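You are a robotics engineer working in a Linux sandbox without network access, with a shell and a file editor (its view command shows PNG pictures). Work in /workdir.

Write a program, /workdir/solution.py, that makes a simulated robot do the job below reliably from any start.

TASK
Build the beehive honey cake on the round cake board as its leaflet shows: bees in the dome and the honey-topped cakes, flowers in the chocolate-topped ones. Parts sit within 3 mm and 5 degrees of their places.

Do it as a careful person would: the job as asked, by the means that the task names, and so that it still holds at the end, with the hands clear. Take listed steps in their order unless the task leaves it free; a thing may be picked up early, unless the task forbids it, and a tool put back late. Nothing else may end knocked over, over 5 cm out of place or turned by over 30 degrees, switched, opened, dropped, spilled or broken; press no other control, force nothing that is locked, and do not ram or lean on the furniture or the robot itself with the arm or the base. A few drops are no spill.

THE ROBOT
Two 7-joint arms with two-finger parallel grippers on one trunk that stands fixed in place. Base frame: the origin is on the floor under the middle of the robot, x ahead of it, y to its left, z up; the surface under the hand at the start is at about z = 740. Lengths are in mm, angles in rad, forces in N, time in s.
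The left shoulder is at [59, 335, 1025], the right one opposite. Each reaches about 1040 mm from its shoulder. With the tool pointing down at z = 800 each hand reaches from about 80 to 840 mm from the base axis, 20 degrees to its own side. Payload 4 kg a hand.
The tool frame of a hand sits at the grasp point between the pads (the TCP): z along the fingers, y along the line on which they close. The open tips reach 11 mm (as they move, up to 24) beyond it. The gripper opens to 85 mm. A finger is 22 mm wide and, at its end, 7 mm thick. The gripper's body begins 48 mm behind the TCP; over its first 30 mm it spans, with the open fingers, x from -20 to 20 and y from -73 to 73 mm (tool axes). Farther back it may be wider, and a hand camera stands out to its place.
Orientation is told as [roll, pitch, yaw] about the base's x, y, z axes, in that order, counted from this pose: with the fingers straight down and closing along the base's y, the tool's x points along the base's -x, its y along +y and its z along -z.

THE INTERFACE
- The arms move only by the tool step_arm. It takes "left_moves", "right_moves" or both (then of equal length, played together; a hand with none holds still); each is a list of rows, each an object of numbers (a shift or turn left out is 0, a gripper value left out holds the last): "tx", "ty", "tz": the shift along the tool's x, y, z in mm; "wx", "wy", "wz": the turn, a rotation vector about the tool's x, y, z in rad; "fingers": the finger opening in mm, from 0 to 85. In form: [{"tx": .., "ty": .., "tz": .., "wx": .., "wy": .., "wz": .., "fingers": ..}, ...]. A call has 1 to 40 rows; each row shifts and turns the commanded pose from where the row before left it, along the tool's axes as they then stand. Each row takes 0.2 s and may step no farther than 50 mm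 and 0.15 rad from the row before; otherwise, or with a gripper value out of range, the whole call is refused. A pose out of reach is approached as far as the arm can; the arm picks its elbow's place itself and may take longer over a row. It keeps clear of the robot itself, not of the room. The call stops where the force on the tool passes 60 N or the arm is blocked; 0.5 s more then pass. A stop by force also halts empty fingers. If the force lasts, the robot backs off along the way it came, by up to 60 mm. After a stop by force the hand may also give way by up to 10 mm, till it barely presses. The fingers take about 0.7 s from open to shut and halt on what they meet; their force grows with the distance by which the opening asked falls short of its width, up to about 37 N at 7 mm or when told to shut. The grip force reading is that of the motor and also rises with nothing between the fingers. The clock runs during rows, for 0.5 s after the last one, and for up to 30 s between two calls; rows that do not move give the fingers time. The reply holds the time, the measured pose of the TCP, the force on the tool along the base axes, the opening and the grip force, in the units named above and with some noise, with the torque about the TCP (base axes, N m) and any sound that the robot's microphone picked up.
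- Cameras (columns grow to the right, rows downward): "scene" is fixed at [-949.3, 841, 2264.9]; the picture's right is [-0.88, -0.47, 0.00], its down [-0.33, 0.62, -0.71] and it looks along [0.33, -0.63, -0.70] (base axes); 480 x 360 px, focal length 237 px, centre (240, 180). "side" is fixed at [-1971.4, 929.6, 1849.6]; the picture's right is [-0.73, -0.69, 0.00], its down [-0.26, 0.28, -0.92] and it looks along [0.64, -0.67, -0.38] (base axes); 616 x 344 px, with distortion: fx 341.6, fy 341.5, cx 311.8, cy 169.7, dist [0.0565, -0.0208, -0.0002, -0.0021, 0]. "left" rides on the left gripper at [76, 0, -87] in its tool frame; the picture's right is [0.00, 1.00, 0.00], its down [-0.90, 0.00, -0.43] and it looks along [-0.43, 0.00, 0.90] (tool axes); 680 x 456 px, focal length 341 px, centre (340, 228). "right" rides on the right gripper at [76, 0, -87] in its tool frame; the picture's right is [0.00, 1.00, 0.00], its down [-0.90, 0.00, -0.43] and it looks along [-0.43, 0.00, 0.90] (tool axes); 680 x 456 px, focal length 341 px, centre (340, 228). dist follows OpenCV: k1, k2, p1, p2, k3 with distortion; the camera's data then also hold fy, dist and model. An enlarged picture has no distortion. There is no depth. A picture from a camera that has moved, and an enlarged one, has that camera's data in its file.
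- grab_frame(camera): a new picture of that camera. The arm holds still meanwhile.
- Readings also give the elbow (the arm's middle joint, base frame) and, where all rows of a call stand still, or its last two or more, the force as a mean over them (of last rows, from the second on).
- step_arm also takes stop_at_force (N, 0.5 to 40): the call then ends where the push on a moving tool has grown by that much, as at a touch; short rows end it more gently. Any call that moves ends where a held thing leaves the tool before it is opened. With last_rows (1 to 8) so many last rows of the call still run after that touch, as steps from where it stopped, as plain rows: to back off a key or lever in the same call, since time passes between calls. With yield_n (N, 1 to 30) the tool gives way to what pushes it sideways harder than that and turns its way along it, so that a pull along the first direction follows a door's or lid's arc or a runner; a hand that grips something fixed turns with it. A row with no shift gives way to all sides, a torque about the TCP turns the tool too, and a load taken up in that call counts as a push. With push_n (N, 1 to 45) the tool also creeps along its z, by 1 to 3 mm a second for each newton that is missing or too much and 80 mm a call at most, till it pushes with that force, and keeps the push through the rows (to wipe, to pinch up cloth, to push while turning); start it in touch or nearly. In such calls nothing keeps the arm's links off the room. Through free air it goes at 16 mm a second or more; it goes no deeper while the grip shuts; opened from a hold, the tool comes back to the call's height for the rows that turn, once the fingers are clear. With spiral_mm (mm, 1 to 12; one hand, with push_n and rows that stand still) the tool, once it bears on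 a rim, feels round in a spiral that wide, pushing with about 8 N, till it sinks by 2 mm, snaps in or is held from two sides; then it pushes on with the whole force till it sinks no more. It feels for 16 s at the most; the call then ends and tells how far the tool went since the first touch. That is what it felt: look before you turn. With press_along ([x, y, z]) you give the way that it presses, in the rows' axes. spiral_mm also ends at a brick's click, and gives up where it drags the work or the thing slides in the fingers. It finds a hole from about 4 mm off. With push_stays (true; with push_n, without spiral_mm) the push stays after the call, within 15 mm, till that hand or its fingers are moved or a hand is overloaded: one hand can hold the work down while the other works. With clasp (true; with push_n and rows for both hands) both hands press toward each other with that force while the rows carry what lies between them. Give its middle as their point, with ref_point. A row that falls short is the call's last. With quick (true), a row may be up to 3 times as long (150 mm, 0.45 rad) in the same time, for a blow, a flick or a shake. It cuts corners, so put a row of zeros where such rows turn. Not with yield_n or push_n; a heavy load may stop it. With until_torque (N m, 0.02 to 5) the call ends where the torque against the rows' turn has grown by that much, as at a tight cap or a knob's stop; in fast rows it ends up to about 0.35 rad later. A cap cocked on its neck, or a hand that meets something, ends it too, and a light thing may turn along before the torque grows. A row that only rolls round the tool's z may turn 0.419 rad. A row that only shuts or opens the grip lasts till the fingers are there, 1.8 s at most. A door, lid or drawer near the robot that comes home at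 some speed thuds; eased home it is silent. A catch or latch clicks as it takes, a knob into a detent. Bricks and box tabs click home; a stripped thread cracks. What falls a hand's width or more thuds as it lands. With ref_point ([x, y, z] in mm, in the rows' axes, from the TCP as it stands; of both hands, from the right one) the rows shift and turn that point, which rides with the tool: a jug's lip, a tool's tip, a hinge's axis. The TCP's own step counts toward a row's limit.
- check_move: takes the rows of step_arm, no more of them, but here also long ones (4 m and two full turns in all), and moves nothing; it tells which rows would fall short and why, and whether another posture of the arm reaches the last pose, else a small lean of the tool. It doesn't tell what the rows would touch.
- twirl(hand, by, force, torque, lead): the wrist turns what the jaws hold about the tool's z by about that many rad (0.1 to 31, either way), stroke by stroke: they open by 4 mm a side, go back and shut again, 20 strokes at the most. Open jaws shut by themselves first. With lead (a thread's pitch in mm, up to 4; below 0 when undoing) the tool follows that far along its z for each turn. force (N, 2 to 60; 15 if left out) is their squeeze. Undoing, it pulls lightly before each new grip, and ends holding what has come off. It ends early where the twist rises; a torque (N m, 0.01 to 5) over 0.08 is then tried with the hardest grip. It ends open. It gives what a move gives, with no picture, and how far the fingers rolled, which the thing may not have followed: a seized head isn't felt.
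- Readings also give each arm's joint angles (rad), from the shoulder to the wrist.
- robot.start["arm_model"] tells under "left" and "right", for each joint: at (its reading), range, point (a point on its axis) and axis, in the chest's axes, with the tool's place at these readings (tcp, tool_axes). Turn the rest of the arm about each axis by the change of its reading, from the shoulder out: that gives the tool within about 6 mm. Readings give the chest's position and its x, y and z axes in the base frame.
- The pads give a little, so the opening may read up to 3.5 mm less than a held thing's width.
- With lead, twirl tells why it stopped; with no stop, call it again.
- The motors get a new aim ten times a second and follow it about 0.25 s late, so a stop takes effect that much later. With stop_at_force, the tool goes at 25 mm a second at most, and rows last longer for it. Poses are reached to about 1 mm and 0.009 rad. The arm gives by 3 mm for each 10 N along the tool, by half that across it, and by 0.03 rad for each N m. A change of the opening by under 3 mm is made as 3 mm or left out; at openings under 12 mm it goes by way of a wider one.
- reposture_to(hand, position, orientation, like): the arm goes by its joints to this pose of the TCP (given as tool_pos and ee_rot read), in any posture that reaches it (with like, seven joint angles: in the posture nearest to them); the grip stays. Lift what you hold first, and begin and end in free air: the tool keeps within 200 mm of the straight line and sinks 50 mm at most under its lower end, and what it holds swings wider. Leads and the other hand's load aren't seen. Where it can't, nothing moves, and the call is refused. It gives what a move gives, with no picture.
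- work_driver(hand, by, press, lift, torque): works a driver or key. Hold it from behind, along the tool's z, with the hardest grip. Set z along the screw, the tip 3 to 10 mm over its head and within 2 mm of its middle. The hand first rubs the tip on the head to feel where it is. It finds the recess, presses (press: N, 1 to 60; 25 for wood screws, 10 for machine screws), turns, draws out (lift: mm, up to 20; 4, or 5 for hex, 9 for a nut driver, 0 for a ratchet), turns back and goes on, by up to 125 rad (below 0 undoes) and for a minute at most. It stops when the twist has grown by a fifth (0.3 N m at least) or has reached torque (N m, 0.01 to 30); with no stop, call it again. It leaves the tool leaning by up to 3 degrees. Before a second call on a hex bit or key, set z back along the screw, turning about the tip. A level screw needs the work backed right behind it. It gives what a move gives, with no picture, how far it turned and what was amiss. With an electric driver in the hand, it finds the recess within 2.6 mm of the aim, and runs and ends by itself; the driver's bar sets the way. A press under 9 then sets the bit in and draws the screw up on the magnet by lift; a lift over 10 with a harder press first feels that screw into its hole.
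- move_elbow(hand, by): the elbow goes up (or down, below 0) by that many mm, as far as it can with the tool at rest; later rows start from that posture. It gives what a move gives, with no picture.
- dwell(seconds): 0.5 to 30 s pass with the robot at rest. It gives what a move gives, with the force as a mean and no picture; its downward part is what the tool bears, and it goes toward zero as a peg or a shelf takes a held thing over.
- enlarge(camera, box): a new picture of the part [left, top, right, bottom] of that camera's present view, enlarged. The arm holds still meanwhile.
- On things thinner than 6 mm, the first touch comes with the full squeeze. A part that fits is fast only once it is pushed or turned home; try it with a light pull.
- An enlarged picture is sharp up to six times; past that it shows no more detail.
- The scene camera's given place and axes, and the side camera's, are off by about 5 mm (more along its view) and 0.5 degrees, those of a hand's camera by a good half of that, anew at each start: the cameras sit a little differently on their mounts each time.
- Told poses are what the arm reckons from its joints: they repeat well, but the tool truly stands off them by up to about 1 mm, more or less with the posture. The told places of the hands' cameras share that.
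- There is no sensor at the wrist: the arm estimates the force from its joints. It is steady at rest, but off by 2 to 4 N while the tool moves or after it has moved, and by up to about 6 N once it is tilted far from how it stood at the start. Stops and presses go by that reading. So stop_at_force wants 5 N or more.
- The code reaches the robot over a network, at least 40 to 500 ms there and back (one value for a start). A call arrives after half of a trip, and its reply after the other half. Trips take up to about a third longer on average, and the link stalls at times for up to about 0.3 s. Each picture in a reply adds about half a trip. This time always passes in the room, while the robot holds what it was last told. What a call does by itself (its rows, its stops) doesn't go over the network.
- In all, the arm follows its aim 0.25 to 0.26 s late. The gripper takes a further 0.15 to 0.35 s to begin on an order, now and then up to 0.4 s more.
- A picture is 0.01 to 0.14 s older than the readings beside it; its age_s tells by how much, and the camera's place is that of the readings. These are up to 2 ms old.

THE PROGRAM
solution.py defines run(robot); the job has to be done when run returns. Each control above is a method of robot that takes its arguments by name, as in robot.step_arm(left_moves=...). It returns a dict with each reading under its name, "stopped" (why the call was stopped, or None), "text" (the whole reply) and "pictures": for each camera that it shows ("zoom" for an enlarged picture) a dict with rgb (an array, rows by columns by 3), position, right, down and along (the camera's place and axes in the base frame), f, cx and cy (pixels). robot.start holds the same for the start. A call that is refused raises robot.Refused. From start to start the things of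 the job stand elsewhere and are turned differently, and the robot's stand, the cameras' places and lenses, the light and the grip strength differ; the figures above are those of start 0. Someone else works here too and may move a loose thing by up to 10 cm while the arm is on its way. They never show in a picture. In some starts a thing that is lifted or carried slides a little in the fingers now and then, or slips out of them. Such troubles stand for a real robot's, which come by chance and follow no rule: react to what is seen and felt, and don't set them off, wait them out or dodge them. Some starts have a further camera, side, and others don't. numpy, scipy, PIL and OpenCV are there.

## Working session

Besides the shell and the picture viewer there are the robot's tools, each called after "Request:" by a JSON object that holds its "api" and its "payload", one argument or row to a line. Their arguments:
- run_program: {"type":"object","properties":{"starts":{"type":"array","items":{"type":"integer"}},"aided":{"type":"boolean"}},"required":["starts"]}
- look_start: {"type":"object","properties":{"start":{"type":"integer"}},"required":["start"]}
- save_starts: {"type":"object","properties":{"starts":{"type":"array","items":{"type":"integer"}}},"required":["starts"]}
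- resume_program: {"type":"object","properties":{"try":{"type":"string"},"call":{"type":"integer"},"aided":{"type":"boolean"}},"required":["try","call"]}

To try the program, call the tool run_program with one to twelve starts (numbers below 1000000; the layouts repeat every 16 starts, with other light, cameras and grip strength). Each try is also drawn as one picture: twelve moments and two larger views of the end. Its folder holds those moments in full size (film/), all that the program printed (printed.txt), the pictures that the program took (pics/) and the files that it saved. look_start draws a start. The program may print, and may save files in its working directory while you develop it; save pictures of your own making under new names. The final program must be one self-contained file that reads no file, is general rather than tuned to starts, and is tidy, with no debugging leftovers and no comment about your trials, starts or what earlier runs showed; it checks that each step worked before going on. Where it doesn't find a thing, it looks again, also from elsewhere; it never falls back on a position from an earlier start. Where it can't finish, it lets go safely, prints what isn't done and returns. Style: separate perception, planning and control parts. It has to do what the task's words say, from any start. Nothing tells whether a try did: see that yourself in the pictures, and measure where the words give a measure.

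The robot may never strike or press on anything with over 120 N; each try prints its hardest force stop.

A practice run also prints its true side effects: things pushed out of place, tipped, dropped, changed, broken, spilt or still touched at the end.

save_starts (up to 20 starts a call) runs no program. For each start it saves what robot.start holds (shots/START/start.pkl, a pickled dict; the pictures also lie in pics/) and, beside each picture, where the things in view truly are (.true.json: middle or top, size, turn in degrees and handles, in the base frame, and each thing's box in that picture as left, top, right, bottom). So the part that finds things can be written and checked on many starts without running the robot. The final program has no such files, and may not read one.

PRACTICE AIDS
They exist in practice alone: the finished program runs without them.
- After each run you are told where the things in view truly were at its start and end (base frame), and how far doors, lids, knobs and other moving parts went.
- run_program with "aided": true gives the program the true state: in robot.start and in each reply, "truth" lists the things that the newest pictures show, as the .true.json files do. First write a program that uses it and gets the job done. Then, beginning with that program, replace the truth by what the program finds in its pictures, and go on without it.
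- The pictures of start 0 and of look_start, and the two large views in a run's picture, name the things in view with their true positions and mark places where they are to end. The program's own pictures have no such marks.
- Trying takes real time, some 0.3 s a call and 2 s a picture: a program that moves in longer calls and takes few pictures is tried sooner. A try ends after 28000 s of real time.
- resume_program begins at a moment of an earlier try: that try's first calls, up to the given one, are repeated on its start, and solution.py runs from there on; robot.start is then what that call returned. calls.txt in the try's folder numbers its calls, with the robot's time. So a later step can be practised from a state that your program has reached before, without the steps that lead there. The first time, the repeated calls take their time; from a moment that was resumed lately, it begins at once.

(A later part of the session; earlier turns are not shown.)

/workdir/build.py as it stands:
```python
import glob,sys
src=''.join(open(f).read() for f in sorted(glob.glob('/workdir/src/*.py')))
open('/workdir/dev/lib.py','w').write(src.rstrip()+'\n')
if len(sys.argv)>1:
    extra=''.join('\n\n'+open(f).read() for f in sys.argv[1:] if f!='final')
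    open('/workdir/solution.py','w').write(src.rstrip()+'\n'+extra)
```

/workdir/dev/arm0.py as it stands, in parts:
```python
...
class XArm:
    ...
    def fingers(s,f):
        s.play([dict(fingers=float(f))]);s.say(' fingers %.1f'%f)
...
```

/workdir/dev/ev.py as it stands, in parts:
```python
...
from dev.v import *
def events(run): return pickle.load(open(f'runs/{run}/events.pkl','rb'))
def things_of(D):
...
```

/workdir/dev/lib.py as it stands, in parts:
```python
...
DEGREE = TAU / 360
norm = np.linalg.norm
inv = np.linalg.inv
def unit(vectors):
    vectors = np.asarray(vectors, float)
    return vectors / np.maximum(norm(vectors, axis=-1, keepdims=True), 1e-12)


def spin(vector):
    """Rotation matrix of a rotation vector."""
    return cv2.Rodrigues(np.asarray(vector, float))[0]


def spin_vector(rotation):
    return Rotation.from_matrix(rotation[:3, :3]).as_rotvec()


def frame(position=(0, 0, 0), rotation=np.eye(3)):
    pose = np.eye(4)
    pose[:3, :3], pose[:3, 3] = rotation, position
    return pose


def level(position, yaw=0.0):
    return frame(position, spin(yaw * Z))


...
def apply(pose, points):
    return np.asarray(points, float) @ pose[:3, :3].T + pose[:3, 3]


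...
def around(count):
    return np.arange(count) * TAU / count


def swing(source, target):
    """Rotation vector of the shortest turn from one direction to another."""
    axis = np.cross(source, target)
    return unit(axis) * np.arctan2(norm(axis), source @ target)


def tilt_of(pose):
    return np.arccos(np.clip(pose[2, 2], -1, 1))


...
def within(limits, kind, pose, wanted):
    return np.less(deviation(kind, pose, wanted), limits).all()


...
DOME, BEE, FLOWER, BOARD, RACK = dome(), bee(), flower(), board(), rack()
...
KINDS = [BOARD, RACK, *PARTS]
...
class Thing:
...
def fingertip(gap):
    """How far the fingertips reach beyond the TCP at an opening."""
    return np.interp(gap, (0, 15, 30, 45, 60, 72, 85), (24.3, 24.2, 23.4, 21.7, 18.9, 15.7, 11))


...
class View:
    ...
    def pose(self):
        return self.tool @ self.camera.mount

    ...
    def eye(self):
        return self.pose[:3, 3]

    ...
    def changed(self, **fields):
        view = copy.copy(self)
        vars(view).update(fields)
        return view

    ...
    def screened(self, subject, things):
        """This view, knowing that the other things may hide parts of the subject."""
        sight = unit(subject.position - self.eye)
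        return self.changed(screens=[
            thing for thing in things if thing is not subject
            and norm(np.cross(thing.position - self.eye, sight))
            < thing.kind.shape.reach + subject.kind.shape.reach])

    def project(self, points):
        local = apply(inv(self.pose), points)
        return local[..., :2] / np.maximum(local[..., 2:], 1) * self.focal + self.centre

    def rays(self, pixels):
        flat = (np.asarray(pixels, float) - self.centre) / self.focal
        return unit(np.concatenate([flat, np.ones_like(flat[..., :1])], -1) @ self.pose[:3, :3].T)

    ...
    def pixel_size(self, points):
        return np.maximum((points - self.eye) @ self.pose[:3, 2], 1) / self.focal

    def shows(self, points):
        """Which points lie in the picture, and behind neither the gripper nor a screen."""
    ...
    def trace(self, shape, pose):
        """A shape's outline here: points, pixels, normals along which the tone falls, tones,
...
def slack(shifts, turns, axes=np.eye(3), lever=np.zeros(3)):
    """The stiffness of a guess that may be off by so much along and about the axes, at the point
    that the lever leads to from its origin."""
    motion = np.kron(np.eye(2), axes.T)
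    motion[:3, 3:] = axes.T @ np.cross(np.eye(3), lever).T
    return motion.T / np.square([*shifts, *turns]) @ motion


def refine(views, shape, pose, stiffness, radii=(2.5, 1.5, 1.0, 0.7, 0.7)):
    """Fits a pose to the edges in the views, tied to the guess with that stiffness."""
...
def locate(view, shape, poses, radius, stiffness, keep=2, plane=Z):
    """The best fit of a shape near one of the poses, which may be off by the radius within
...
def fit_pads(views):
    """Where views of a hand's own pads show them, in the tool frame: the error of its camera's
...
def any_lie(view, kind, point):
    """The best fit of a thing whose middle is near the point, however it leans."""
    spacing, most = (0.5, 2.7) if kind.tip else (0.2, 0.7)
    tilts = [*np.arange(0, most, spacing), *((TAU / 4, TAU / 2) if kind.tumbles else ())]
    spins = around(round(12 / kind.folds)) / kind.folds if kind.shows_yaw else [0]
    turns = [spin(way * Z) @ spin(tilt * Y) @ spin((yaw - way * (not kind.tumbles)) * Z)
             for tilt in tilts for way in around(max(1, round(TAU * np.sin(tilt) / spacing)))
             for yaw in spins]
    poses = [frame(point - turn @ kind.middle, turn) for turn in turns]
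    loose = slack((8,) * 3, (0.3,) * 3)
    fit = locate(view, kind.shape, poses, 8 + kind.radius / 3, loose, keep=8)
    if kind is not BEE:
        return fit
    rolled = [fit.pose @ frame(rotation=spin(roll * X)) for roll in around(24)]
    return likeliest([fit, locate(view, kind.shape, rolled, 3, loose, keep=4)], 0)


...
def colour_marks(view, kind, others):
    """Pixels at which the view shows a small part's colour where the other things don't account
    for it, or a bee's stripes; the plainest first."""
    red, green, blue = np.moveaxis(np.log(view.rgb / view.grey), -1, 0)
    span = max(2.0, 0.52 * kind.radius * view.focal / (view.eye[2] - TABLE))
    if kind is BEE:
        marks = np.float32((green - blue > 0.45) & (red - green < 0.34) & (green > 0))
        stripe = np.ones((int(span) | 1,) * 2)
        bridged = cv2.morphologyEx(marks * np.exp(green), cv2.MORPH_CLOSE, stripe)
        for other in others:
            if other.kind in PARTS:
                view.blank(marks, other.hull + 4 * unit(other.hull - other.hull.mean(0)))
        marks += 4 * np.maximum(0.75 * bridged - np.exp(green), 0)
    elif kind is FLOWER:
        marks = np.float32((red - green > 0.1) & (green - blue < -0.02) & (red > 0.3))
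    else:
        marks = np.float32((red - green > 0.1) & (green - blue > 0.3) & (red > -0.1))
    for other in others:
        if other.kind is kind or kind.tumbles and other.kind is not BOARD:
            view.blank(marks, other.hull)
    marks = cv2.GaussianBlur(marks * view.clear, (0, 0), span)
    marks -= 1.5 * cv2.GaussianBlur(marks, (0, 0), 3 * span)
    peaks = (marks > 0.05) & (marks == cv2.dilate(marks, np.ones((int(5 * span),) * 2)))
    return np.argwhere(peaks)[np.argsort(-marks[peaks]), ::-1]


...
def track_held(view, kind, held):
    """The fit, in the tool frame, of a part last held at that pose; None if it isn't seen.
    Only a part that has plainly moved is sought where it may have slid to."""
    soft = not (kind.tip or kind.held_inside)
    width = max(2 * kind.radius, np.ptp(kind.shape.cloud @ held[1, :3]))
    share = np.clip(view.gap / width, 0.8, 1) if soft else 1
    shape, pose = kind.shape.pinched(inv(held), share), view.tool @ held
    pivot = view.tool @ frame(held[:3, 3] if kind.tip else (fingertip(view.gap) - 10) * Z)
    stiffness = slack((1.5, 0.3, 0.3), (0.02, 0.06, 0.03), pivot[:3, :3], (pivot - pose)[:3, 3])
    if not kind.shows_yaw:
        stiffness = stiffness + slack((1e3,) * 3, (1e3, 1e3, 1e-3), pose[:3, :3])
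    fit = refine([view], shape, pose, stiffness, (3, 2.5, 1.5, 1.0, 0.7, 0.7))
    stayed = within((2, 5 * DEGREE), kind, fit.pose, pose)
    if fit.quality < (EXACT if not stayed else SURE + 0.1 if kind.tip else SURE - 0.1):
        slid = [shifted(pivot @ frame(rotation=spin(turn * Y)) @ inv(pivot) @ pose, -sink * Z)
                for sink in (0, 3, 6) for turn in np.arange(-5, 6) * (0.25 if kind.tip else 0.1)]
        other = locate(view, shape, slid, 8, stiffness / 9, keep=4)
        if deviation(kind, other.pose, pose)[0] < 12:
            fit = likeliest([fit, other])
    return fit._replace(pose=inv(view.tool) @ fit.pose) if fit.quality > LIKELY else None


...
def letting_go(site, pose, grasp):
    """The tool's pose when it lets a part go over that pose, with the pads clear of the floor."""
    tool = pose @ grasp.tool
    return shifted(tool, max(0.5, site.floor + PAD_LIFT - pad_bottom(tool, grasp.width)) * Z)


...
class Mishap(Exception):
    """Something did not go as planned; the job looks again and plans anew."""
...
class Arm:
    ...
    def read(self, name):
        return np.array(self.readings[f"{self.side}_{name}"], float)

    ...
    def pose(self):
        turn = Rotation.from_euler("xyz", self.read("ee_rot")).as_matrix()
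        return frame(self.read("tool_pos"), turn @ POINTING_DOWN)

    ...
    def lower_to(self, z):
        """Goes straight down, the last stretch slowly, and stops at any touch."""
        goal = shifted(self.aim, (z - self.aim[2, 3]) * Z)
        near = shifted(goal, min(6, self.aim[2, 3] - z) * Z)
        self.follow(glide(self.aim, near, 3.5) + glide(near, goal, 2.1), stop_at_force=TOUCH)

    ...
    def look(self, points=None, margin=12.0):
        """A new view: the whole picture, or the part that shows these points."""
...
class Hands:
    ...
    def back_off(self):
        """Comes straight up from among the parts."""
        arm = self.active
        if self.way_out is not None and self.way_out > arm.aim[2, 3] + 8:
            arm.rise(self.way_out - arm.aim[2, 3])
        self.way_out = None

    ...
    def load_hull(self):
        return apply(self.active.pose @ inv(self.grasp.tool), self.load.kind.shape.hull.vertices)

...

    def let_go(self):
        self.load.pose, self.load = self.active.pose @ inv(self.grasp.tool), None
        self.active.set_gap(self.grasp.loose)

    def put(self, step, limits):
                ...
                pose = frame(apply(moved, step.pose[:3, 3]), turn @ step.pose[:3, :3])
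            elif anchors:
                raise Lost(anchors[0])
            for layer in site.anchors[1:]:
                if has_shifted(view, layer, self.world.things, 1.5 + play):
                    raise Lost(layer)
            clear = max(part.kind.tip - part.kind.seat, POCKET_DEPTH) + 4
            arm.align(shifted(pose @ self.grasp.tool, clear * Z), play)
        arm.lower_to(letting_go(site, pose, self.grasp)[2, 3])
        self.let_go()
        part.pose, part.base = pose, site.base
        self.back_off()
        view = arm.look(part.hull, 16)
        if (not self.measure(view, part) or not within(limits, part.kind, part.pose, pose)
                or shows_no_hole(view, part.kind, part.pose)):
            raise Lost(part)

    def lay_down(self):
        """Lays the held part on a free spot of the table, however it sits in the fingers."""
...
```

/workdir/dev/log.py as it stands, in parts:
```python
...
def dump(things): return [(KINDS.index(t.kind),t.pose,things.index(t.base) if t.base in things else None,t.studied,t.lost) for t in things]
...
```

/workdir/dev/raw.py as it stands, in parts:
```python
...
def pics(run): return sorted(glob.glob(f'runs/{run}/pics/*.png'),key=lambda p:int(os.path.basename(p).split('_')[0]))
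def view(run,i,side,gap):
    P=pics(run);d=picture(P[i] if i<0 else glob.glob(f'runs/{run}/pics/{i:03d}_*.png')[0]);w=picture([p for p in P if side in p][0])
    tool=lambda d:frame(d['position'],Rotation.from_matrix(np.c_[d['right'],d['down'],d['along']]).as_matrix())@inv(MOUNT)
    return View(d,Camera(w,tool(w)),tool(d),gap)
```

View /workdir/view/a.png

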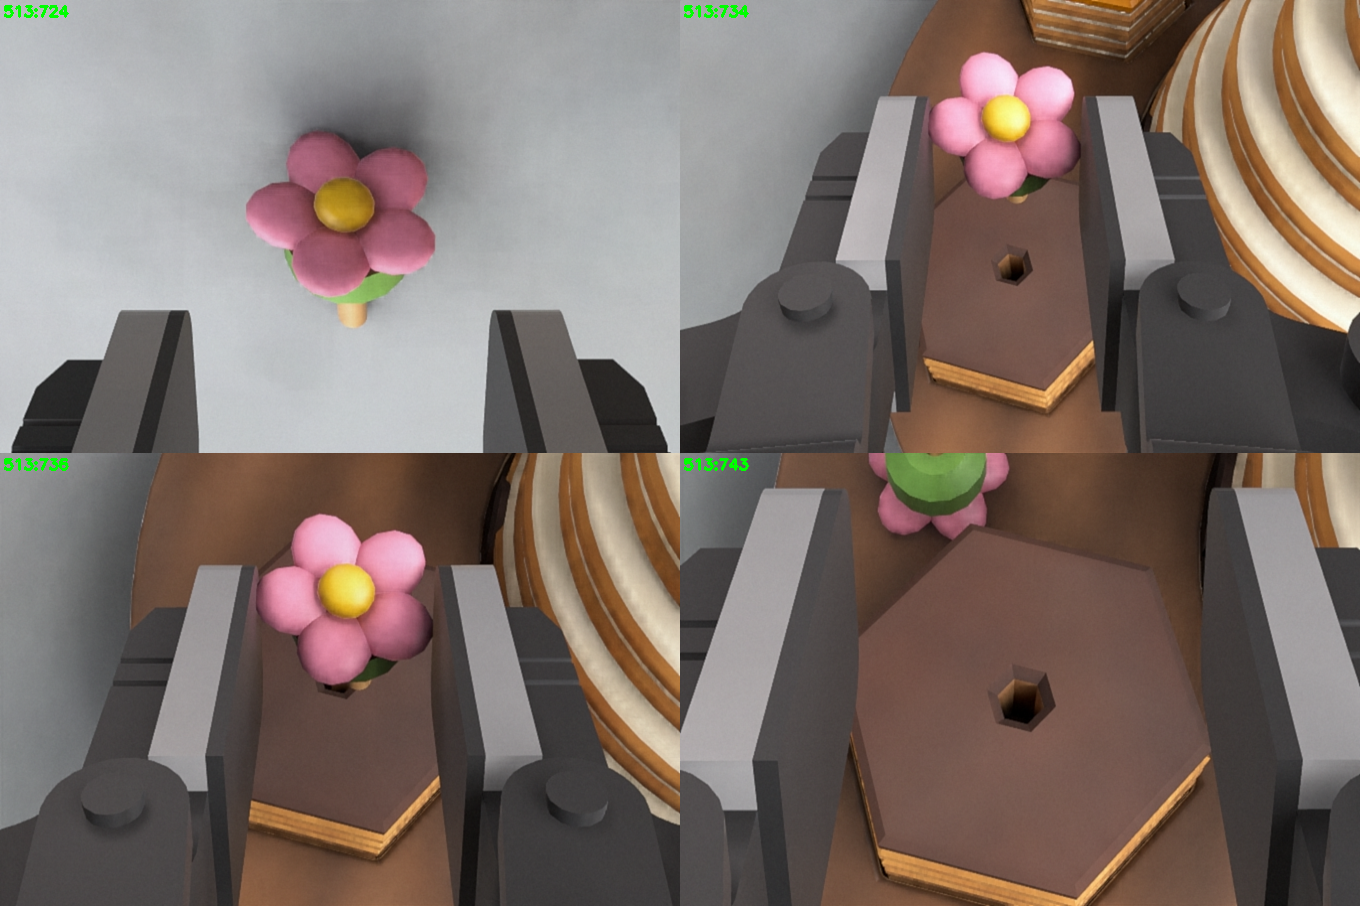

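```bash
cd /workdir; export OMP_NUM_THREADS=1; cat dev/show.py | head -30; cat > dev/y2.py <<'EOF'
from dev.raw import *
import sys
np.set_printoptions(precision=2,suppress=True,linewidth=200)
run='064_start513';side='right'
P=[int(os.path.basename(p)[:3]) for p in pics(run) if 'zoom' in p][:4];print(P)
f=fit_pads([view(run,i,side,85.0) for i in P]);print(f.quality)
def V(i,g):
    v=view(run,i,side,g);v.camera.mount=inv(f.pose)@v.camera.mount;return v
g=20.5
v=V(734,g)
tipc=apply(v.tool,(5,0,fingertip(g)-3))
ims=[]
def draw(v,pose):
    im=np.ascontiguousarray(np.clip(v.rgb[...,::-1],0,255).astype(np.uint8))
    for p in v.trace(FLOWER.shape,pose)[1]: cv2.circle(im,tuple(np.int32(p*8)),8,(0,255,0),-1,cv2.LINE_AA,3)
    return cv2.resize(im[20:300,200:480],None,fx=1.6,fy=1.6)
best=locate(v,FLOWER.shape,[level(tipc,y) for y in around(40)[:8]],12,slack((3,3,3),(.002,.002,.1)),keep=4)
held=inv(v.tool)@best.pose;print(best.quality,held[:3,3],np.degrees(tilt_of(best.pose)))
for i in (734,736):
    v=V(i,g);r=track_held(v,FLOWER,held);print(i,r.quality,r.pose[:3,3],np.degrees(spin_vector(r.pose@inv(held))),'tilt',np.degrees(tilt_of(v.tool@r.pose)))
    held=r.pose;ims.append(draw(v,v.tool@held))
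v=V(736,g)
b=locate(v,FLOWER.shape,[level((v.tool@held)[:3,3],y) for y in around(40)[:8]],12,slack((3,3,3),(.002,.002,.1)),keep=4);print(b.quality);ims.append(draw(v,b.pose))
cv2.imwrite('view/a.png',np.hstack(ims))
EOF
python3 -m dev.y2
```

```text
from dev.v import *
R=Run(sys.argv[1]);idx=[]
for a in sys.argv[3:]:
    a=list(map(int,a.split('-')));idx+=range(a[0],a[-1]+1)
c=int(sys.argv[2]);montage([draw(R[i],[]) for i in idx if i<R.n],'view/a.png',cols=c,w=1360//c)
[3, 4, 7, 8]
0.8775423533150128
0.9570067971725352 [ 4.31  0.13 24.88] 0.012684187556073477
734 0.8759216457558576 [ 4.19 -0.01 25.13] [1.73 2.11 2.71] tilt 3.8373093618089302
736 0.8879743518296235 [ 4.1  -0.02 25.29] [ 0.91 -0.3   0.56] tilt 2.932734536375099
0.9588765120305934
```

View /workdir/view/a.png

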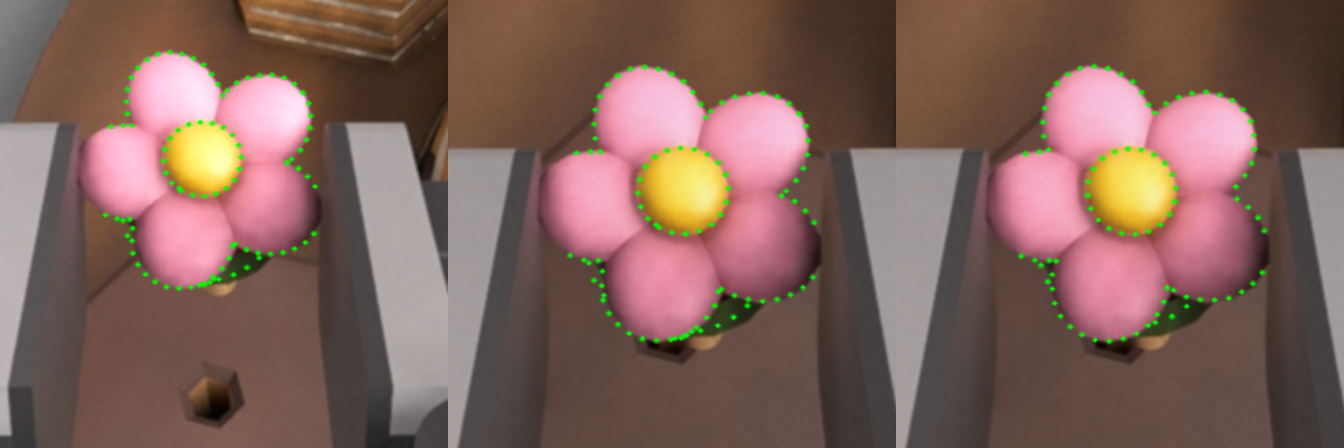

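```bash
cd /workdir; ls -d runs/*/events.pkl | wc -l;  ls -d runs/*/events.pkl | tr '\n' ' ' | sed 's/runs\///g; s/\/events.pkl//g'; cat dev/v.py | head -40
```

```text
77
011_start2 012_start0 012_start2 013_start0 013_start2 014_start0 015_start0 016_start0 016_start2 016_start6 016_start7 017_start0 017_start10 017_start11 018_start0 019_start0 020_start0 021_start0 022_start22 022_start28 022_start45 022_start62 027_start32 027_start33 027_start34 027_start35 027_start36 027_start37 027_start40 027_start41 029_start35 029_start36 029_start38 029_start39 029_start42 029_start43 029_start45 029_start47 030_start35 031_start38 032_start100 032_start101 032_start102 032_start108 032_start110 032_start96 032_start97 032_start98 032_start99 033_start209 033_start211 033_start212 033_start213 033_start214 033_start216 036_start43 036_start47 037_start224 037_start226 037_start231 037_start233 037_start234 037_start235 038_start233 039_start233 040_start233 041_start233 062_start213 062_start234 062_start404 062_start406 063_start403 063_start407 063_start408 063_start409 063_start410 063_start501 import pickle,json,time,glob,sys,os
from dev.lib import *
import dev.lib as lib
from dev.mont import montage
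np.set_printoptions(precision=2,suppress=True,linewidth=170)
def ld(n,run):
    d=pickle.load(open(f'/workdir/runs/{run}/{n if isinstance(n,str) else "p%03d"%n}.pkl','rb'))
    if 'png' in d['pic']: d['pic']['rgb']=cv2.imdecode(d['pic']['png'],1)
    return d
def toolpose(r,h): return frame(r[h+'_tool_pos'],Rotation.from_euler('xyz',r[h+'_ee_rot']).as_matrix()@np.diag([-1.,1,-1]))
class Run:
    def __init__(s,run):
        s.run=run;s.n=len(glob.glob(f'/workdir/runs/{run}/p[0-9]*.pkl'));s.cam={}
        for i in(0,1):
            d=ld(i,run);s.cam[d['side']]=Camera(d['pic'],toolpose(d['r'],d['side']))
        f=f'/workdir/runs/{run}/mounts.pkl'
        if os.path.exists(f):
            s.told={h:c.mount for h,c in s.cam.items()}
            for h,m in pickle.load(open(f,'rb')).items(): s.cam[h].mount=m
    def __getitem__(s,i):
        d=ld(i,s.run);h=d['side'];v=View(d['pic'],s.cam[h],toolpose(d['r'],h),d['r'][h+'_finger_gap']);v.side=h;v.i=i
        t=d['truth'] or [];v.truth=t['things'] if isinstance(t,dict) else t;return v
def draw(view,items,gamma=.8):
    im=np.ascontiguousarray((255*np.clip(view.rgb[...,::-1]/255,0,1)**gamma).astype(np.uint8))
    cs,_=cv2.findContours(view.clear.astype(np.uint8),cv2.RETR_LIST,cv2.CHAIN_APPROX_NONE);cv2.drawContours(im,cs,-1,(120,60,60),1)
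    for it in items:
        shape,pose=it[:2]
        _,px,n,t,_=view.trace(shape,pose)
        for p,k in zip(px,t): cv2.circle(im,(int(p[0]*8),int(p[1]*8)),12 if view.focal>400 else 5,[(255,0,0),(255,0,255),(0,200,0),(0,255,255),(0,0,255)][k],-1,cv2.LINE_AA,3)
        if len(it)>2 and len(px): cv2.putText(im,it[2],tuple(np.clip(px.min(0).astype(int),12,600).tolist()),0,.5,(0,255,0),1,cv2.LINE_AA)
    if hasattr(view,'i'): cv2.putText(im,str(view.i),(5,445),0,1,(0,255,0),2)
    return im
def fs(f): return '%s yaw %.1f tilt %.1f q %.2f seen %.2f'%(f.pose[:3,3],np.degrees(yaw_of(f.pose)),np.degrees(tilt_of(f.pose)),f.quality,f.seen)
M0=frame((76,0,-87),np.array([[0,1,0],[-.9021,0,-.4315],[-.4315,0,.9021]]).T)
def oldview(n,run,h='right',gap=85.,_c={}):
    if not _c: _c.update(Run('008_start0').cam)
    d=ld(n,run);p=d['pic'];T=frame(p['position'],Rotation.from_matrix(np.c_[p['right'],p['down'],p['along']]).as_matrix())@inv(M0)
    return View(p,_c[h],shifted(T,[0,1.8,.7] if h=='right' else [0,1.3,1]),d.get('gap',gap))
```

```bash
cd /workdir; export OMP_NUM_THREADS=1; cat >> dev/y2.py <<'EOF'
for i in (734,736):
    v=V(i,g);base=locate(v,FLOWER.shape,[level((v.tool@held)[:3,3],y) for y in around(40)[:8]],12,slack((3,3,3),(.002,.002,.1)),keep=4).pose
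    R=[]
    print(i)
    for a in range(-16,17,4):
        row=[]
        for b in range(-16,17,4):
            p=frame(base[:3,3],spin(v.tool[:3,:3]@np.r_[a,b,0]*DEGREE)@base[:3,:3])
            f=refine([v],FLOWER.shape,p,slack((2,2,2),(.1,.1,.1)),(1.5,1,.7,.5));R.append(f)
            d=np.degrees(v.tool[:3,:3].T@swing(Z,f.pose[:3,2]))
            row.append('%3.0f,%3.0f:%.2f'%(d[0],d[1],f.quality))
        print(' '.join(row))
    ims.append(draw(v,max(R,key=lambda f:f.quality).pose))
cv2.imwrite('view/a.png',np.hstack(ims[-2:]))
EOF
python3 -m dev.y2
```

```text
[3, 4, 7, 8]
0.8775423533150128
0.9570067971725352 [ 4.31  0.13 24.88] 0.012684187556073477
734 0.8759216457558576 [ 4.19 -0.01 25.13] [1.73 2.11 2.71] tilt 3.8373093618089302
736 0.8879743518296235 [ 4.1  -0.02 25.29] [ 0.91 -0.3   0.56] tilt 2.932734536375099
0.9588765120305934
734
 -3, -7:0.67  -2, -5:0.66  -2, -3:0.68  -3, -0:0.78  -3, -0:0.77  -3,  3:0.84  -3,  3:0.85  -4,  4:0.77   2,  5:0.85
 -0, -6:0.70  -2, -3:0.77  -2, -1:0.85  -0, -1:0.94  -1,  2:0.90  -1,  2:0.88   2,  2:0.91   2,  4:0.94   2,  5:0.95
 -0, -5:0.72  -0, -1:0.87  -0, -0:0.93  -0, -0:0.92  -1,  2:0.92  -1,  2:0.92   2,  3:0.93   2,  4:0.94   2,  5:0.94
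  0, -1:0.84  -0, -1:0.92  -0, -0:0.92  -0, -1:0.91  -1,  2:0.89   2,  2:0.91   2,  3:0.94   2,  4:0.94   2,  5:0.94
  0, -4:0.75  -0, -1:0.91  -0, -1:0.92   0, -0:0.91   1,  2:0.92   3,  3:0.90   3,  3:0.94   2,  4:0.94   2,  4:0.94
  0, -4:0.75  -0, -1:0.91   0, -0:0.91   0, -0:0.92   3,  2:0.91   3,  3:0.90   3,  3:0.94   3,  4:0.94   3,  5:0.94
  0, -5:0.75  -0, -1:0.90   1, -1:0.88   3,  2:0.91   3,  2:0.91   3,  3:0.89   3,  3:0.94   3,  4:0.94   3,  4:0.94
  0, -6:0.68   2, -1:0.84   2, -0:0.85   3,  1:0.87   3,  1:0.89   3,  2:0.90   3,  3:0.90   3,  4:0.94   3,  4:0.95
  2, -9:0.60   1, -5:0.70   2, -4:0.74   2, -3:0.73   4,  1:0.86   3,  1:0.90   2,  2:0.88   2,  5:0.89   2,  5:0.86
736
 -4,-17:0.00  -5,-13:0.00  -5, -9:0.00  -5, -5:0.00  -6, -1:0.00  -6,  3:0.00  -7,  7:0.00  -7, 11:0.00  -7, 15:0.00
 -3,-16:0.00  -3,-12:0.00  -4, -8:0.00  -4, -4:0.00  -4, -0:0.00  -5,  4:0.00  -5,  8:0.00  -5, 12:0.00  -6, 16:0.00
 -2,-16:0.00  -2,-12:0.00  -2, -8:0.00  -3, -4:0.00  -3, -0:0.00  -3,  4:0.00  -3,  8:0.00  -4, 12:0.00  -4, 16:0.00
 -1,-16:0.00  -1,-12:0.00  -1, -8:0.00  -1, -4:0.00  -1,  0:0.00  -2,  4:0.00  -2,  8:0.00  -2, 12:0.00  -2, 16:0.00
  0,-16:0.00   0,-12:0.00   0, -8:0.00   0, -4:0.00   0,  0:0.00  -0,  4:0.00  -0,  8:0.00  -0, 12:0.00  -0, 16:0.00
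  2,-16:0.00   2,-12:0.00   2, -8:0.00   2, -4:0.00   1, -0:0.00   1,  4:0.00   1,  8:0.00   1, 12:0.00   1, 16:0.00
  3,-16:0.00   3,-12:0.00   3, -8:0.00   3, -4:0.00   3, -0:0.00   3,  4:0.00   3,  8:0.00   3, 11:0.00   3, 15:0.00
  4,-17:0.00   4,-13:0.00   4, -9:0.00   4, -5:0.00   4, -1:0.00   5,  3:0.00   5,  7:0.00   5, 11:0.00   5, 15:0.00
  5,-17:0.00   5,-13:0.00   6, -9:0.00   6, -5:0.00   6, -1:0.00   6,  2:0.00   6,  6:0.00   6, 10:0.00   7, 14:0.00
```

View /workdir/view/a.png

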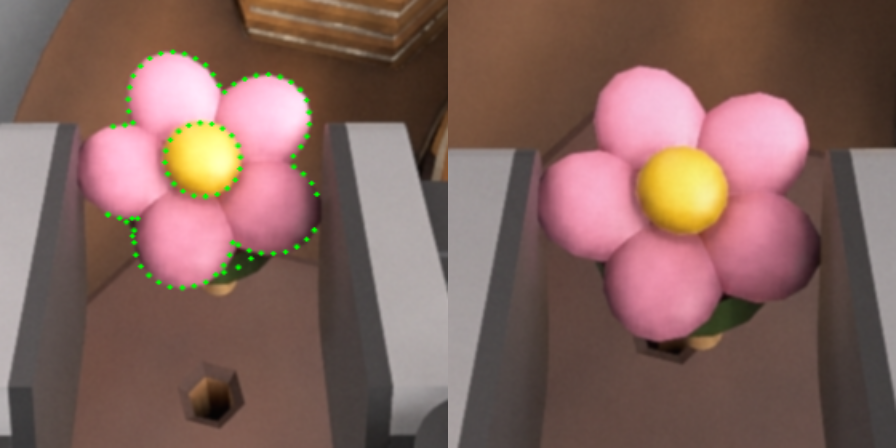

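```bash
cd /workdir; export OMP_NUM_THREADS=1; python3 - <<'EOF'
s=open('dev/y2.py').read()
s=s[:s.index('for i in (734,736):\n    v=V(i,g);base')]
s+='''
ims=[]
for i,px in ((734,(338.5,199)),(736,(361,232))):
    v=V(i,g);base=v.tool@held
    ray=v.rays(px);ts=np.linspace(100,200,2001);pts=v.eye+ts[:,None]*ray
    d=norm(pts-base[:3,3],axis=1);k=np.argmin(abs(d-27)+(ts<ts[np.argmin(d)])*99)
    ax=unit(base[:3,3]-pts[k]);print(i,np.degrees(v.tool[:3,:3].T@swing(Z,ax)),np.degrees(v.tool[:3,:3].T@swing(base[:3,2],ax)))
    p=frame(base[:3,3],spin(swing(base[:3,2],ax))@base[:3,:3])
    f=refine([v],FLOWER.shape,p,slack((2,2,2),(.001,)*3),(1.5,1,.7,.5));print(f.quality);ims.append(draw(v,f.pose))
    f=refine([v],FLOWER.shape,f.pose,slack((2,2,2),(.1,)*3),(1,.7,.5));print(f.quality,np.degrees(v.tool[:3,:3].T@swing(Z,f.pose[:3,2])))
cv2.imwrite('view/a.png',np.hstack(ims))
'''
open('dev/y2.py','w').write(s)
EOF
python3 -m dev.y2
```

```text
[3, 4, 7, 8]
0.8775423533150128
0.9570067971725352 [ 4.31  0.13 24.88] 0.012684187556073477
734 0.8759216457558576 [ 4.19 -0.01 25.13] [1.73 2.11 2.71] tilt 3.8373093618089302
736 0.8879743518296235 [ 4.1  -0.02 25.29] [ 0.91 -0.3   0.56] tilt 2.932734536375099
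0.9588765120305934
734 [-1.05 -2.19 -1.46] [-3.29 -3.99 -4.99]
0.7967247725565196
0.8864590973737092 [-0.31 -0.51 -0.45]
736 [-23.93 -87.41 -35.76] [-21.68 -85.01 -35.69]
0.0
0.0 [-23.93 -87.41 -35.76]
```

View /workdir/view/a.png

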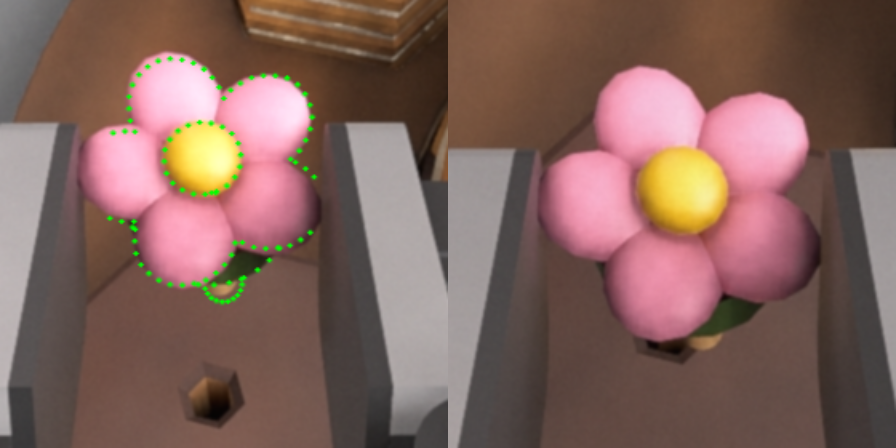

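```bash
cd /workdir; export OMP_NUM_THREADS=1; cp -r src bak/src_m0; cat > dev/y3.py <<'EOF'
from dev.v import *
def variants(view,kind,held):
    shape,pose=kind.shape,view.tool@held
    pivot=view.tool@frame(held[:3,3])
    st=slack((1.5,0.3,0.3),(0.02,0.06,0.03),pivot[:3,:3],(pivot-pose)[:3,3])
    tight=refine([view],shape,pose,st,(1.2,.8,.7,.7))
    old=track_held(view,kind,held)
    return tight._replace(pose=inv(view.tool)@tight.pose),old
out=[]
runs=sorted(p.split('/')[1] for p in glob.glob('runs/*/events.pkl') if p.split('/')[1]>='027')
for run in runs[int(sys.argv[1])::2]:
    try: R=Run(run);EV=pickle.load(open(f'runs/{run}/events.pkl','rb'))
    except Exception as e: continue
    for e in EV:
        if e['ev']=='held' and KINDS[e['kind']].tip:
            k=KINDS[e['kind']];v=R[e['pic']];t,o=variants(v,k,e['held'])
            out.append(dict(run=run,pic=e['pic'],kind=e['kind'],held=e['held'],tight=tuple(t),old=o and tuple(o),rec=e['fit']))
pickle.dump(out,open(f'/tmp/y3_{sys.argv[1]}.pkl','wb'))
EOF
(time python3 -m dev.y3 0) 2>&1 | grep real & python3 -m dev.y3 1; wait
cat > dev/y4.py <<'EOF'
from dev.v import *
O=sum((pickle.load(open(f'/tmp/y3_{i}.pkl','rb')) for i in(0,1)),[])
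pt=lambda k,p:apply(p,-k.tip*Z)
print(len(O));L=[]
for o in O:
    k=KINDS[o['kind']]
    if o['old'] is None: print('none',o['run'],o['pic'],'%.2f'%o['tight'][1]);continue
    d=norm(pt(k,o['tight'][0])-pt(k,o['old'][0]))
    if d>1.0: L.append(o);print(len(L)-1,o['run'],o['pic'],k.name[6:],'d %.1f  tight q %.2f moved %.1f  old q %.2f moved %.1f'%(d,o['tight'][1],norm(pt(k,o['tight'][0])-pt(k,o['held'])),o['old'][1],norm(pt(k,o['old'][0])-pt(k,o['held']))))
pickle.dump(L,open('/tmp/y4.pkl','wb'))
EOF
python3 -m dev.y4
```

```text
real	0m33.152s
1254
0 029_start35 152 bee d 3.6  tight q 0.84 moved 1.2  old q 0.94 moved 3.4
1 029_start38 132 bee d 2.1  tight q 0.90 moved 0.3  old q 0.83 moved 2.2
2 029_start42 131 bee d 1.9  tight q 0.88 moved 0.1  old q 0.83 moved 1.9
3 029_start42 150 bee d 3.2  tight q 0.83 moved 0.2  old q 0.75 moved 3.0
4 029_start42 151 bee d 6.5  tight q 0.75 moved 0.0  old q 0.85 moved 6.5
none 030_start35 4 0.01
5 032_start100 140 bee d 1.4  tight q 0.82 moved 2.3  old q 0.91 moved 1.1
6 032_start100 174 flower d 1.0  tight q 0.84 moved 1.1  old q 0.90 moved 1.1
7 032_start99 147 bee d 2.4  tight q 0.35 moved 0.2  old q 0.93 moved 2.3
8 037_start233 345 bee d 1.5  tight q 0.91 moved 0.2  old q 0.83 moved 1.4
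9 062_start234 144 bee d 1.4  tight q 0.92 moved 0.2  old q 0.87 moved 1.6
10 062_start406 179 bee d 3.6  tight q 0.58 moved 4.5  old q 0.88 moved 1.4
none 062_start406 200 0.13
11 062_start406 206 flower d 2.4  tight q 0.80 moved 1.2  old q 0.85 moved 1.9
12 063_start501 156 bee d 1.3  tight q 0.86 moved 1.1  old q 0.87 moved 1.4
none 027_start33 159 0.00
none 027_start37 134 0.17
13 027_start37 140 bee d 1.6  tight q 0.84 moved 0.7  old q 0.93 moved 1.5
14 027_start37 169 bee d 1.5  tight q 0.92 moved 0.2  old q 0.86 moved 1.6
15 029_start36 141 bee d 2.1  tight q 0.64 moved 3.4  old q 0.95 moved 1.5
none 032_start101 138 0.16
16 032_start101 170 bee d 2.3  tight q 0.90 moved 0.3  old q 0.82 moved 2.1
none 032_start101 184 0.09
17 032_start101 190 flower d 6.4  tight q 0.79 moved 0.6  old q 0.97 moved 6.4
18 032_start108 185 flower d 1.4  tight q 0.28 moved 1.2  old q 0.93 moved 1.6
19 032_start98 124 bee d 1.1  tight q 0.81 moved 2.1  old q 0.91 moved 1.1
20 033_start212 127 bee d 2.6  tight q 0.93 moved 0.3  old q 0.84 moved 2.5
21 037_start231 138 bee d 1.9  tight q 0.90 moved 0.2  old q 0.82 moved 2.0
22 037_start234 193 bee d 1.3  tight q 0.83 moved 1.1  old q 0.83 moved 0.3
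23 038_start233 106 bee d 4.0  tight q 0.88 moved 2.4  old q 0.71 moved 1.6
none 063_start410 182 0.17
```

```bash
cd /workdir; export OMP_NUM_THREADS=1; cat > /tmp/e1.py <<'EOF'
from dev.sub import *
sub('27','''    fit = refine([view], shape, pose, stiffness, (3, 2.5, 1.5, 1.0, 0.7, 0.7))
''','''    fit = max((refine([view], shape, pose, stiffness, (*radii, 0.7, 0.7))
               for radii in ((1.2, 0.8), (3, 2.5, 1.5, 1.0))), key=lambda fit: fit.quality)
''')
sub('27','(0.5, 2.7) if kind.tip','(0.5, 3.2) if kind.tip')
sub('44','''        arm.lower_to(letting_go(site, pose, self.grasp)[2, 3])
        self.let_go()
''','''        arm.lower_to(letting_go(site, pose, self.grasp)[2, 3])
        if part.kind.tip and site.base and self.has_missed(site.base):
            self.back_off()
            self.lay_down()
            raise Mishap("its stick has missed the hole")
        self.let_go()
''')
sub('44','''    def let_go(self):
''','''    def has_missed(self, cake):
        """Whether the topper that was lowered onto the cake has been pushed back in the fingers."""
        kind, held = self.load.kind, inv(self.grasp.tool)
        fit = track_held(self.active.look(self.load_hull()).changed(screens=[cake]), kind, held)
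        return not (fit and within((4, 20 * DEGREE), kind, fit.pose, held))

    def let_go(self):
''')
EOF
PYTHONPATH=. python3 /tmp/e1.py; python3 build.py; cat > dev/y5.py <<'EOF'
from dev.raw import *
np.set_printoptions(precision=2,suppress=True,linewidth=200)
run='064_start513'
ims=[]
for i,side in ((624,'left'),(632,'left'),(749,'right'),(753,'right'),(910,'left'),(634,'left')):
    v=view(run,i,side,30)
    r,g,b=np.moveaxis(np.log(v.rgb/v.grey),-1,0)
    pink=(r-g>.1)&(g-b<-.02)&(r>.3);green=(g-r>.1)&(g-b>.2)
    im=np.uint8(np.clip(v.rgb[...,::-1],0,255));im[pink]=(255,0,255);im[green]=(0,255,0);ims.append(cv2.resize(im,(453,304),interpolation=cv2.INTER_AREA))
    print(i,v.grey,pink.sum(),green.sum(),np.median((g-r)[green]),np.median((g-b)[green]),np.median(g[green]),colour_marks(v,FLOWER,[])[:3].tolist())
cv2.imwrite('view/a.png',np.vstack([np.hstack(ims[:3]),np.hstack(ims[3:])]))
EOF
python3 -m dev.y5
```

```text
624 195.25151 0 454 0.21935612 0.5684717 0.06157157 []
632 221.42233 0 219 0.18816599 0.5120498 -0.0024252713 []
749 185.84955 0 245 0.23823895 0.6552885 -0.17408033 []
753 177.31386 0 209 0.22623608 0.616869 -0.3282272 []
910 125.09784 3580 7990 0.26830584 0.66967905 0.26266754 [[354, 226]]
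634 186.17355 2012 5261 0.2295223 0.56873214 0.22323482 [[320, 274]]
```

View /workdir/view/a.png

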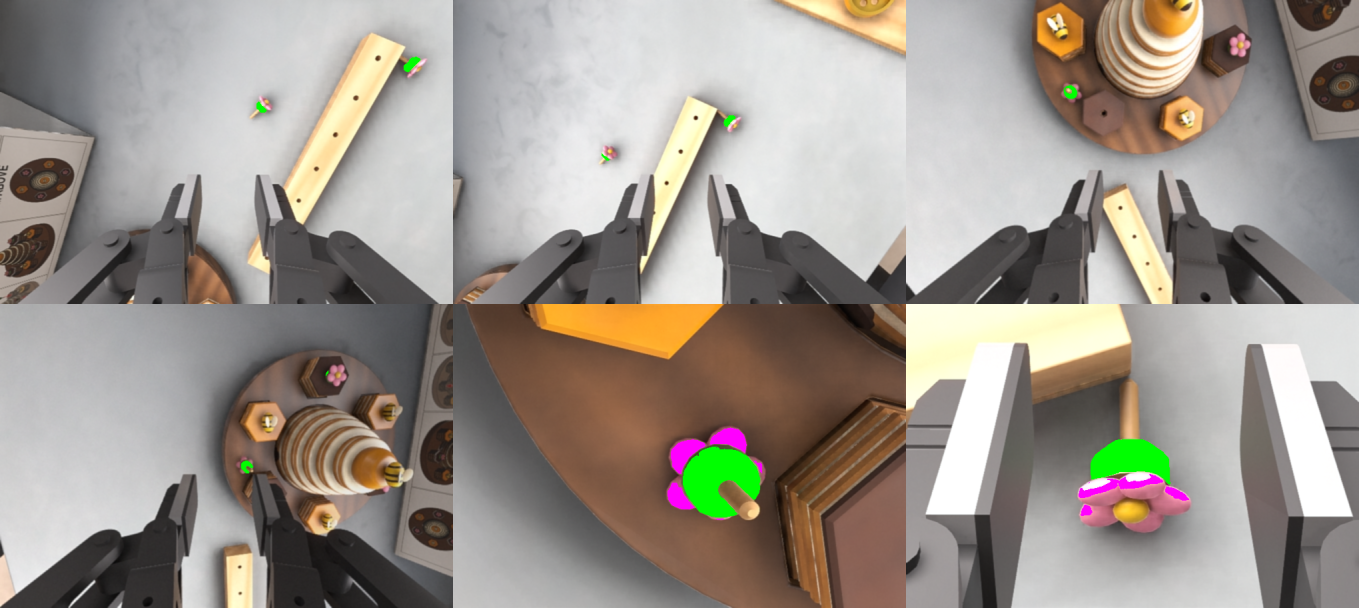

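```bash
cd /workdir; export OMP_NUM_THREADS=1; cat > dev/y6.py <<'EOF'
# recall of colour marks for toppers in survey pictures
from dev.v import *
from collections import Counter
runs=sorted(p.split('/')[1] for p in glob.glob('runs/*/events.pkl') if p.split('/')[1][:3] in('033','037','063','062','032'))
C=Counter();per={}
for run in runs[int(sys.argv[1])::2]:
    R=Run(run);ck=pickle.load(open(min(glob.glob(f'runs/{run}/ck*.pkl'),key=lambda p:int(p.split('ck')[-1][:-4])),'rb'))
    T=[Thing(KINDS[k],p) for k,p,*_ in ck['things']];c=Counter()
    for i in range(10,42,2):
        v=R[i]
        if v.focal>500 or v.eye[2]>1200: continue
        for kind in (BEE,FLOWER):
            mine=[t for t in T if t.kind is kind];M=colour_marks(v,kind,[t for t in T if t.kind is not kind])
            if len(M):
                D=np.array([norm(M-v.project(t.position),axis=1)*v.pixel_size(t.position) for t in mine]);false=D.min(0)>14
                c[kind.name,'false']+=min(3,false.sum())
            for j,t in enumerate(mine):
                if v.screened(t,T).shows(t.hull).all() and norm(t.position-v.eye)<480:
                    c[kind.name,'n']+=1
                    if len(M) and D[j].min()<14 and false[:D[j].argmin()].sum()<3: c[kind.name,'hit']+=1
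    C+=c;per[run[-3:]]=' '.join('%d/%d'%(c[k.name,'hit'],c[k.name,'n']) for k in(BEE,FLOWER))
print(dict(C));print(per)
EOF
python3 -m dev.y6 0 & python3 -m dev.y6 1; wait
cat > /tmp/e1.py <<'EOF'
from dev.sub import *
sub('27','''        marks = np.float32((red - green > 0.1) & (green - blue < -0.02) & (red > 0.3))
''','''        petals = (red - green > 0.15) & (green - blue < -0.03) & (red > -0.3)
        marks = np.float32(petals | (green - red > 0.12) & (green - blue > 0.35))
''')
EOF
PYTHONPATH=. python3 /tmp/e1.py; python3 build.py; python3 -m dev.y6 0 & python3 -m dev.y6 1; wait
```

```text
{('sugar bee', 'false'): np.int64(184), ('sugar bee', 'n'): 134, ('sugar bee', 'hit'): 133, ('sugar flower', 'n'): 113, ('sugar flower', 'hit'): 102, ('sugar flower', 'false'): np.int64(5)}
{'101': '11/11 7/7', '108': '8/8 6/6', 't96': '11/11 8/8', 't98': '7/7 9/9', '209': '8/9 4/7', '212': '6/6 9/9', '214': '9/9 8/8', '224': '11/11 7/8', '231': '8/8 8/8', '234': '9/9 8/8', '213': '12/12 6/6', '404': '6/6 7/7', '403': '8/8 6/6', '408': '10/10 8/8', '410': '9/9 1/8'}
{('sugar bee', 'false'): np.int64(183), ('sugar bee', 'n'): 147, ('sugar bee', 'hit'): 146, ('sugar flower', 'n'): 118, ('sugar flower', 'hit'): 116, ('sugar flower', 'false'): np.int64(5)}
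{'100': '6/6 7/7', '102': '8/8 8/8', '110': '10/10 7/7', 't97': '9/9 7/9', 't99': '8/8 6/6', '211': '7/8 6/6', '213': '12/12 6/6', '216': '9/9 8/8', '226': '7/7 9/9', '233': '11/11 6/6', '235': '10/10 9/9', '234': '9/9 8/8', '406': '9/9 8/8', '407': '8/8 8/8', '409': '11/11 7/7', '501': '12/12 6/6'}
{('sugar bee', 'false'): np.int64(184), ('sugar bee', 'n'): 134, ('sugar bee', 'hit'): 133, ('sugar flower', 'false'): np.int64(52), ('sugar flower', 'n'): 113, ('sugar flower', 'hit'): 113}
{'101': '11/11 7/7', '108': '8/8 6/6', 't96': '11/11 8/8', 't98': '7/7 9/9', '209': '8/9 7/7', '212': '6/6 9/9', '214': '9/9 8/8', '224': '11/11 8/8', '231': '8/8 8/8', '234': '9/9 8/8', '213': '12/12 6/6', '404': '6/6 7/7', '403': '8/8 6/6', '408': '10/10 8/8', '410': '9/9 8/8'}
{('sugar bee', 'false'): np.int64(183), ('sugar bee', 'n'): 147, ('sugar bee', 'hit'): 146, ('sugar flower', 'false'): np.int64(51), ('sugar flower', 'n'): 118, ('sugar flower', 'hit'): 118}
{'100': '6/6 7/7', '102': '8/8 8/8', '110': '10/10 7/7', 't97': '9/9 9/9', 't99': '8/8 6/6', '211': '7/8 6/6', '213': '12/12 6/6', '216': '9/9 8/8', '226': '7/7 9/9', '233': '11/11 6/6', '235': '10/10 9/9', '234': '9/9 8/8', '406': '9/9 8/8', '407': '8/8 8/8', '409': '11/11 7/7', '501': '12/12 6/6'}
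```

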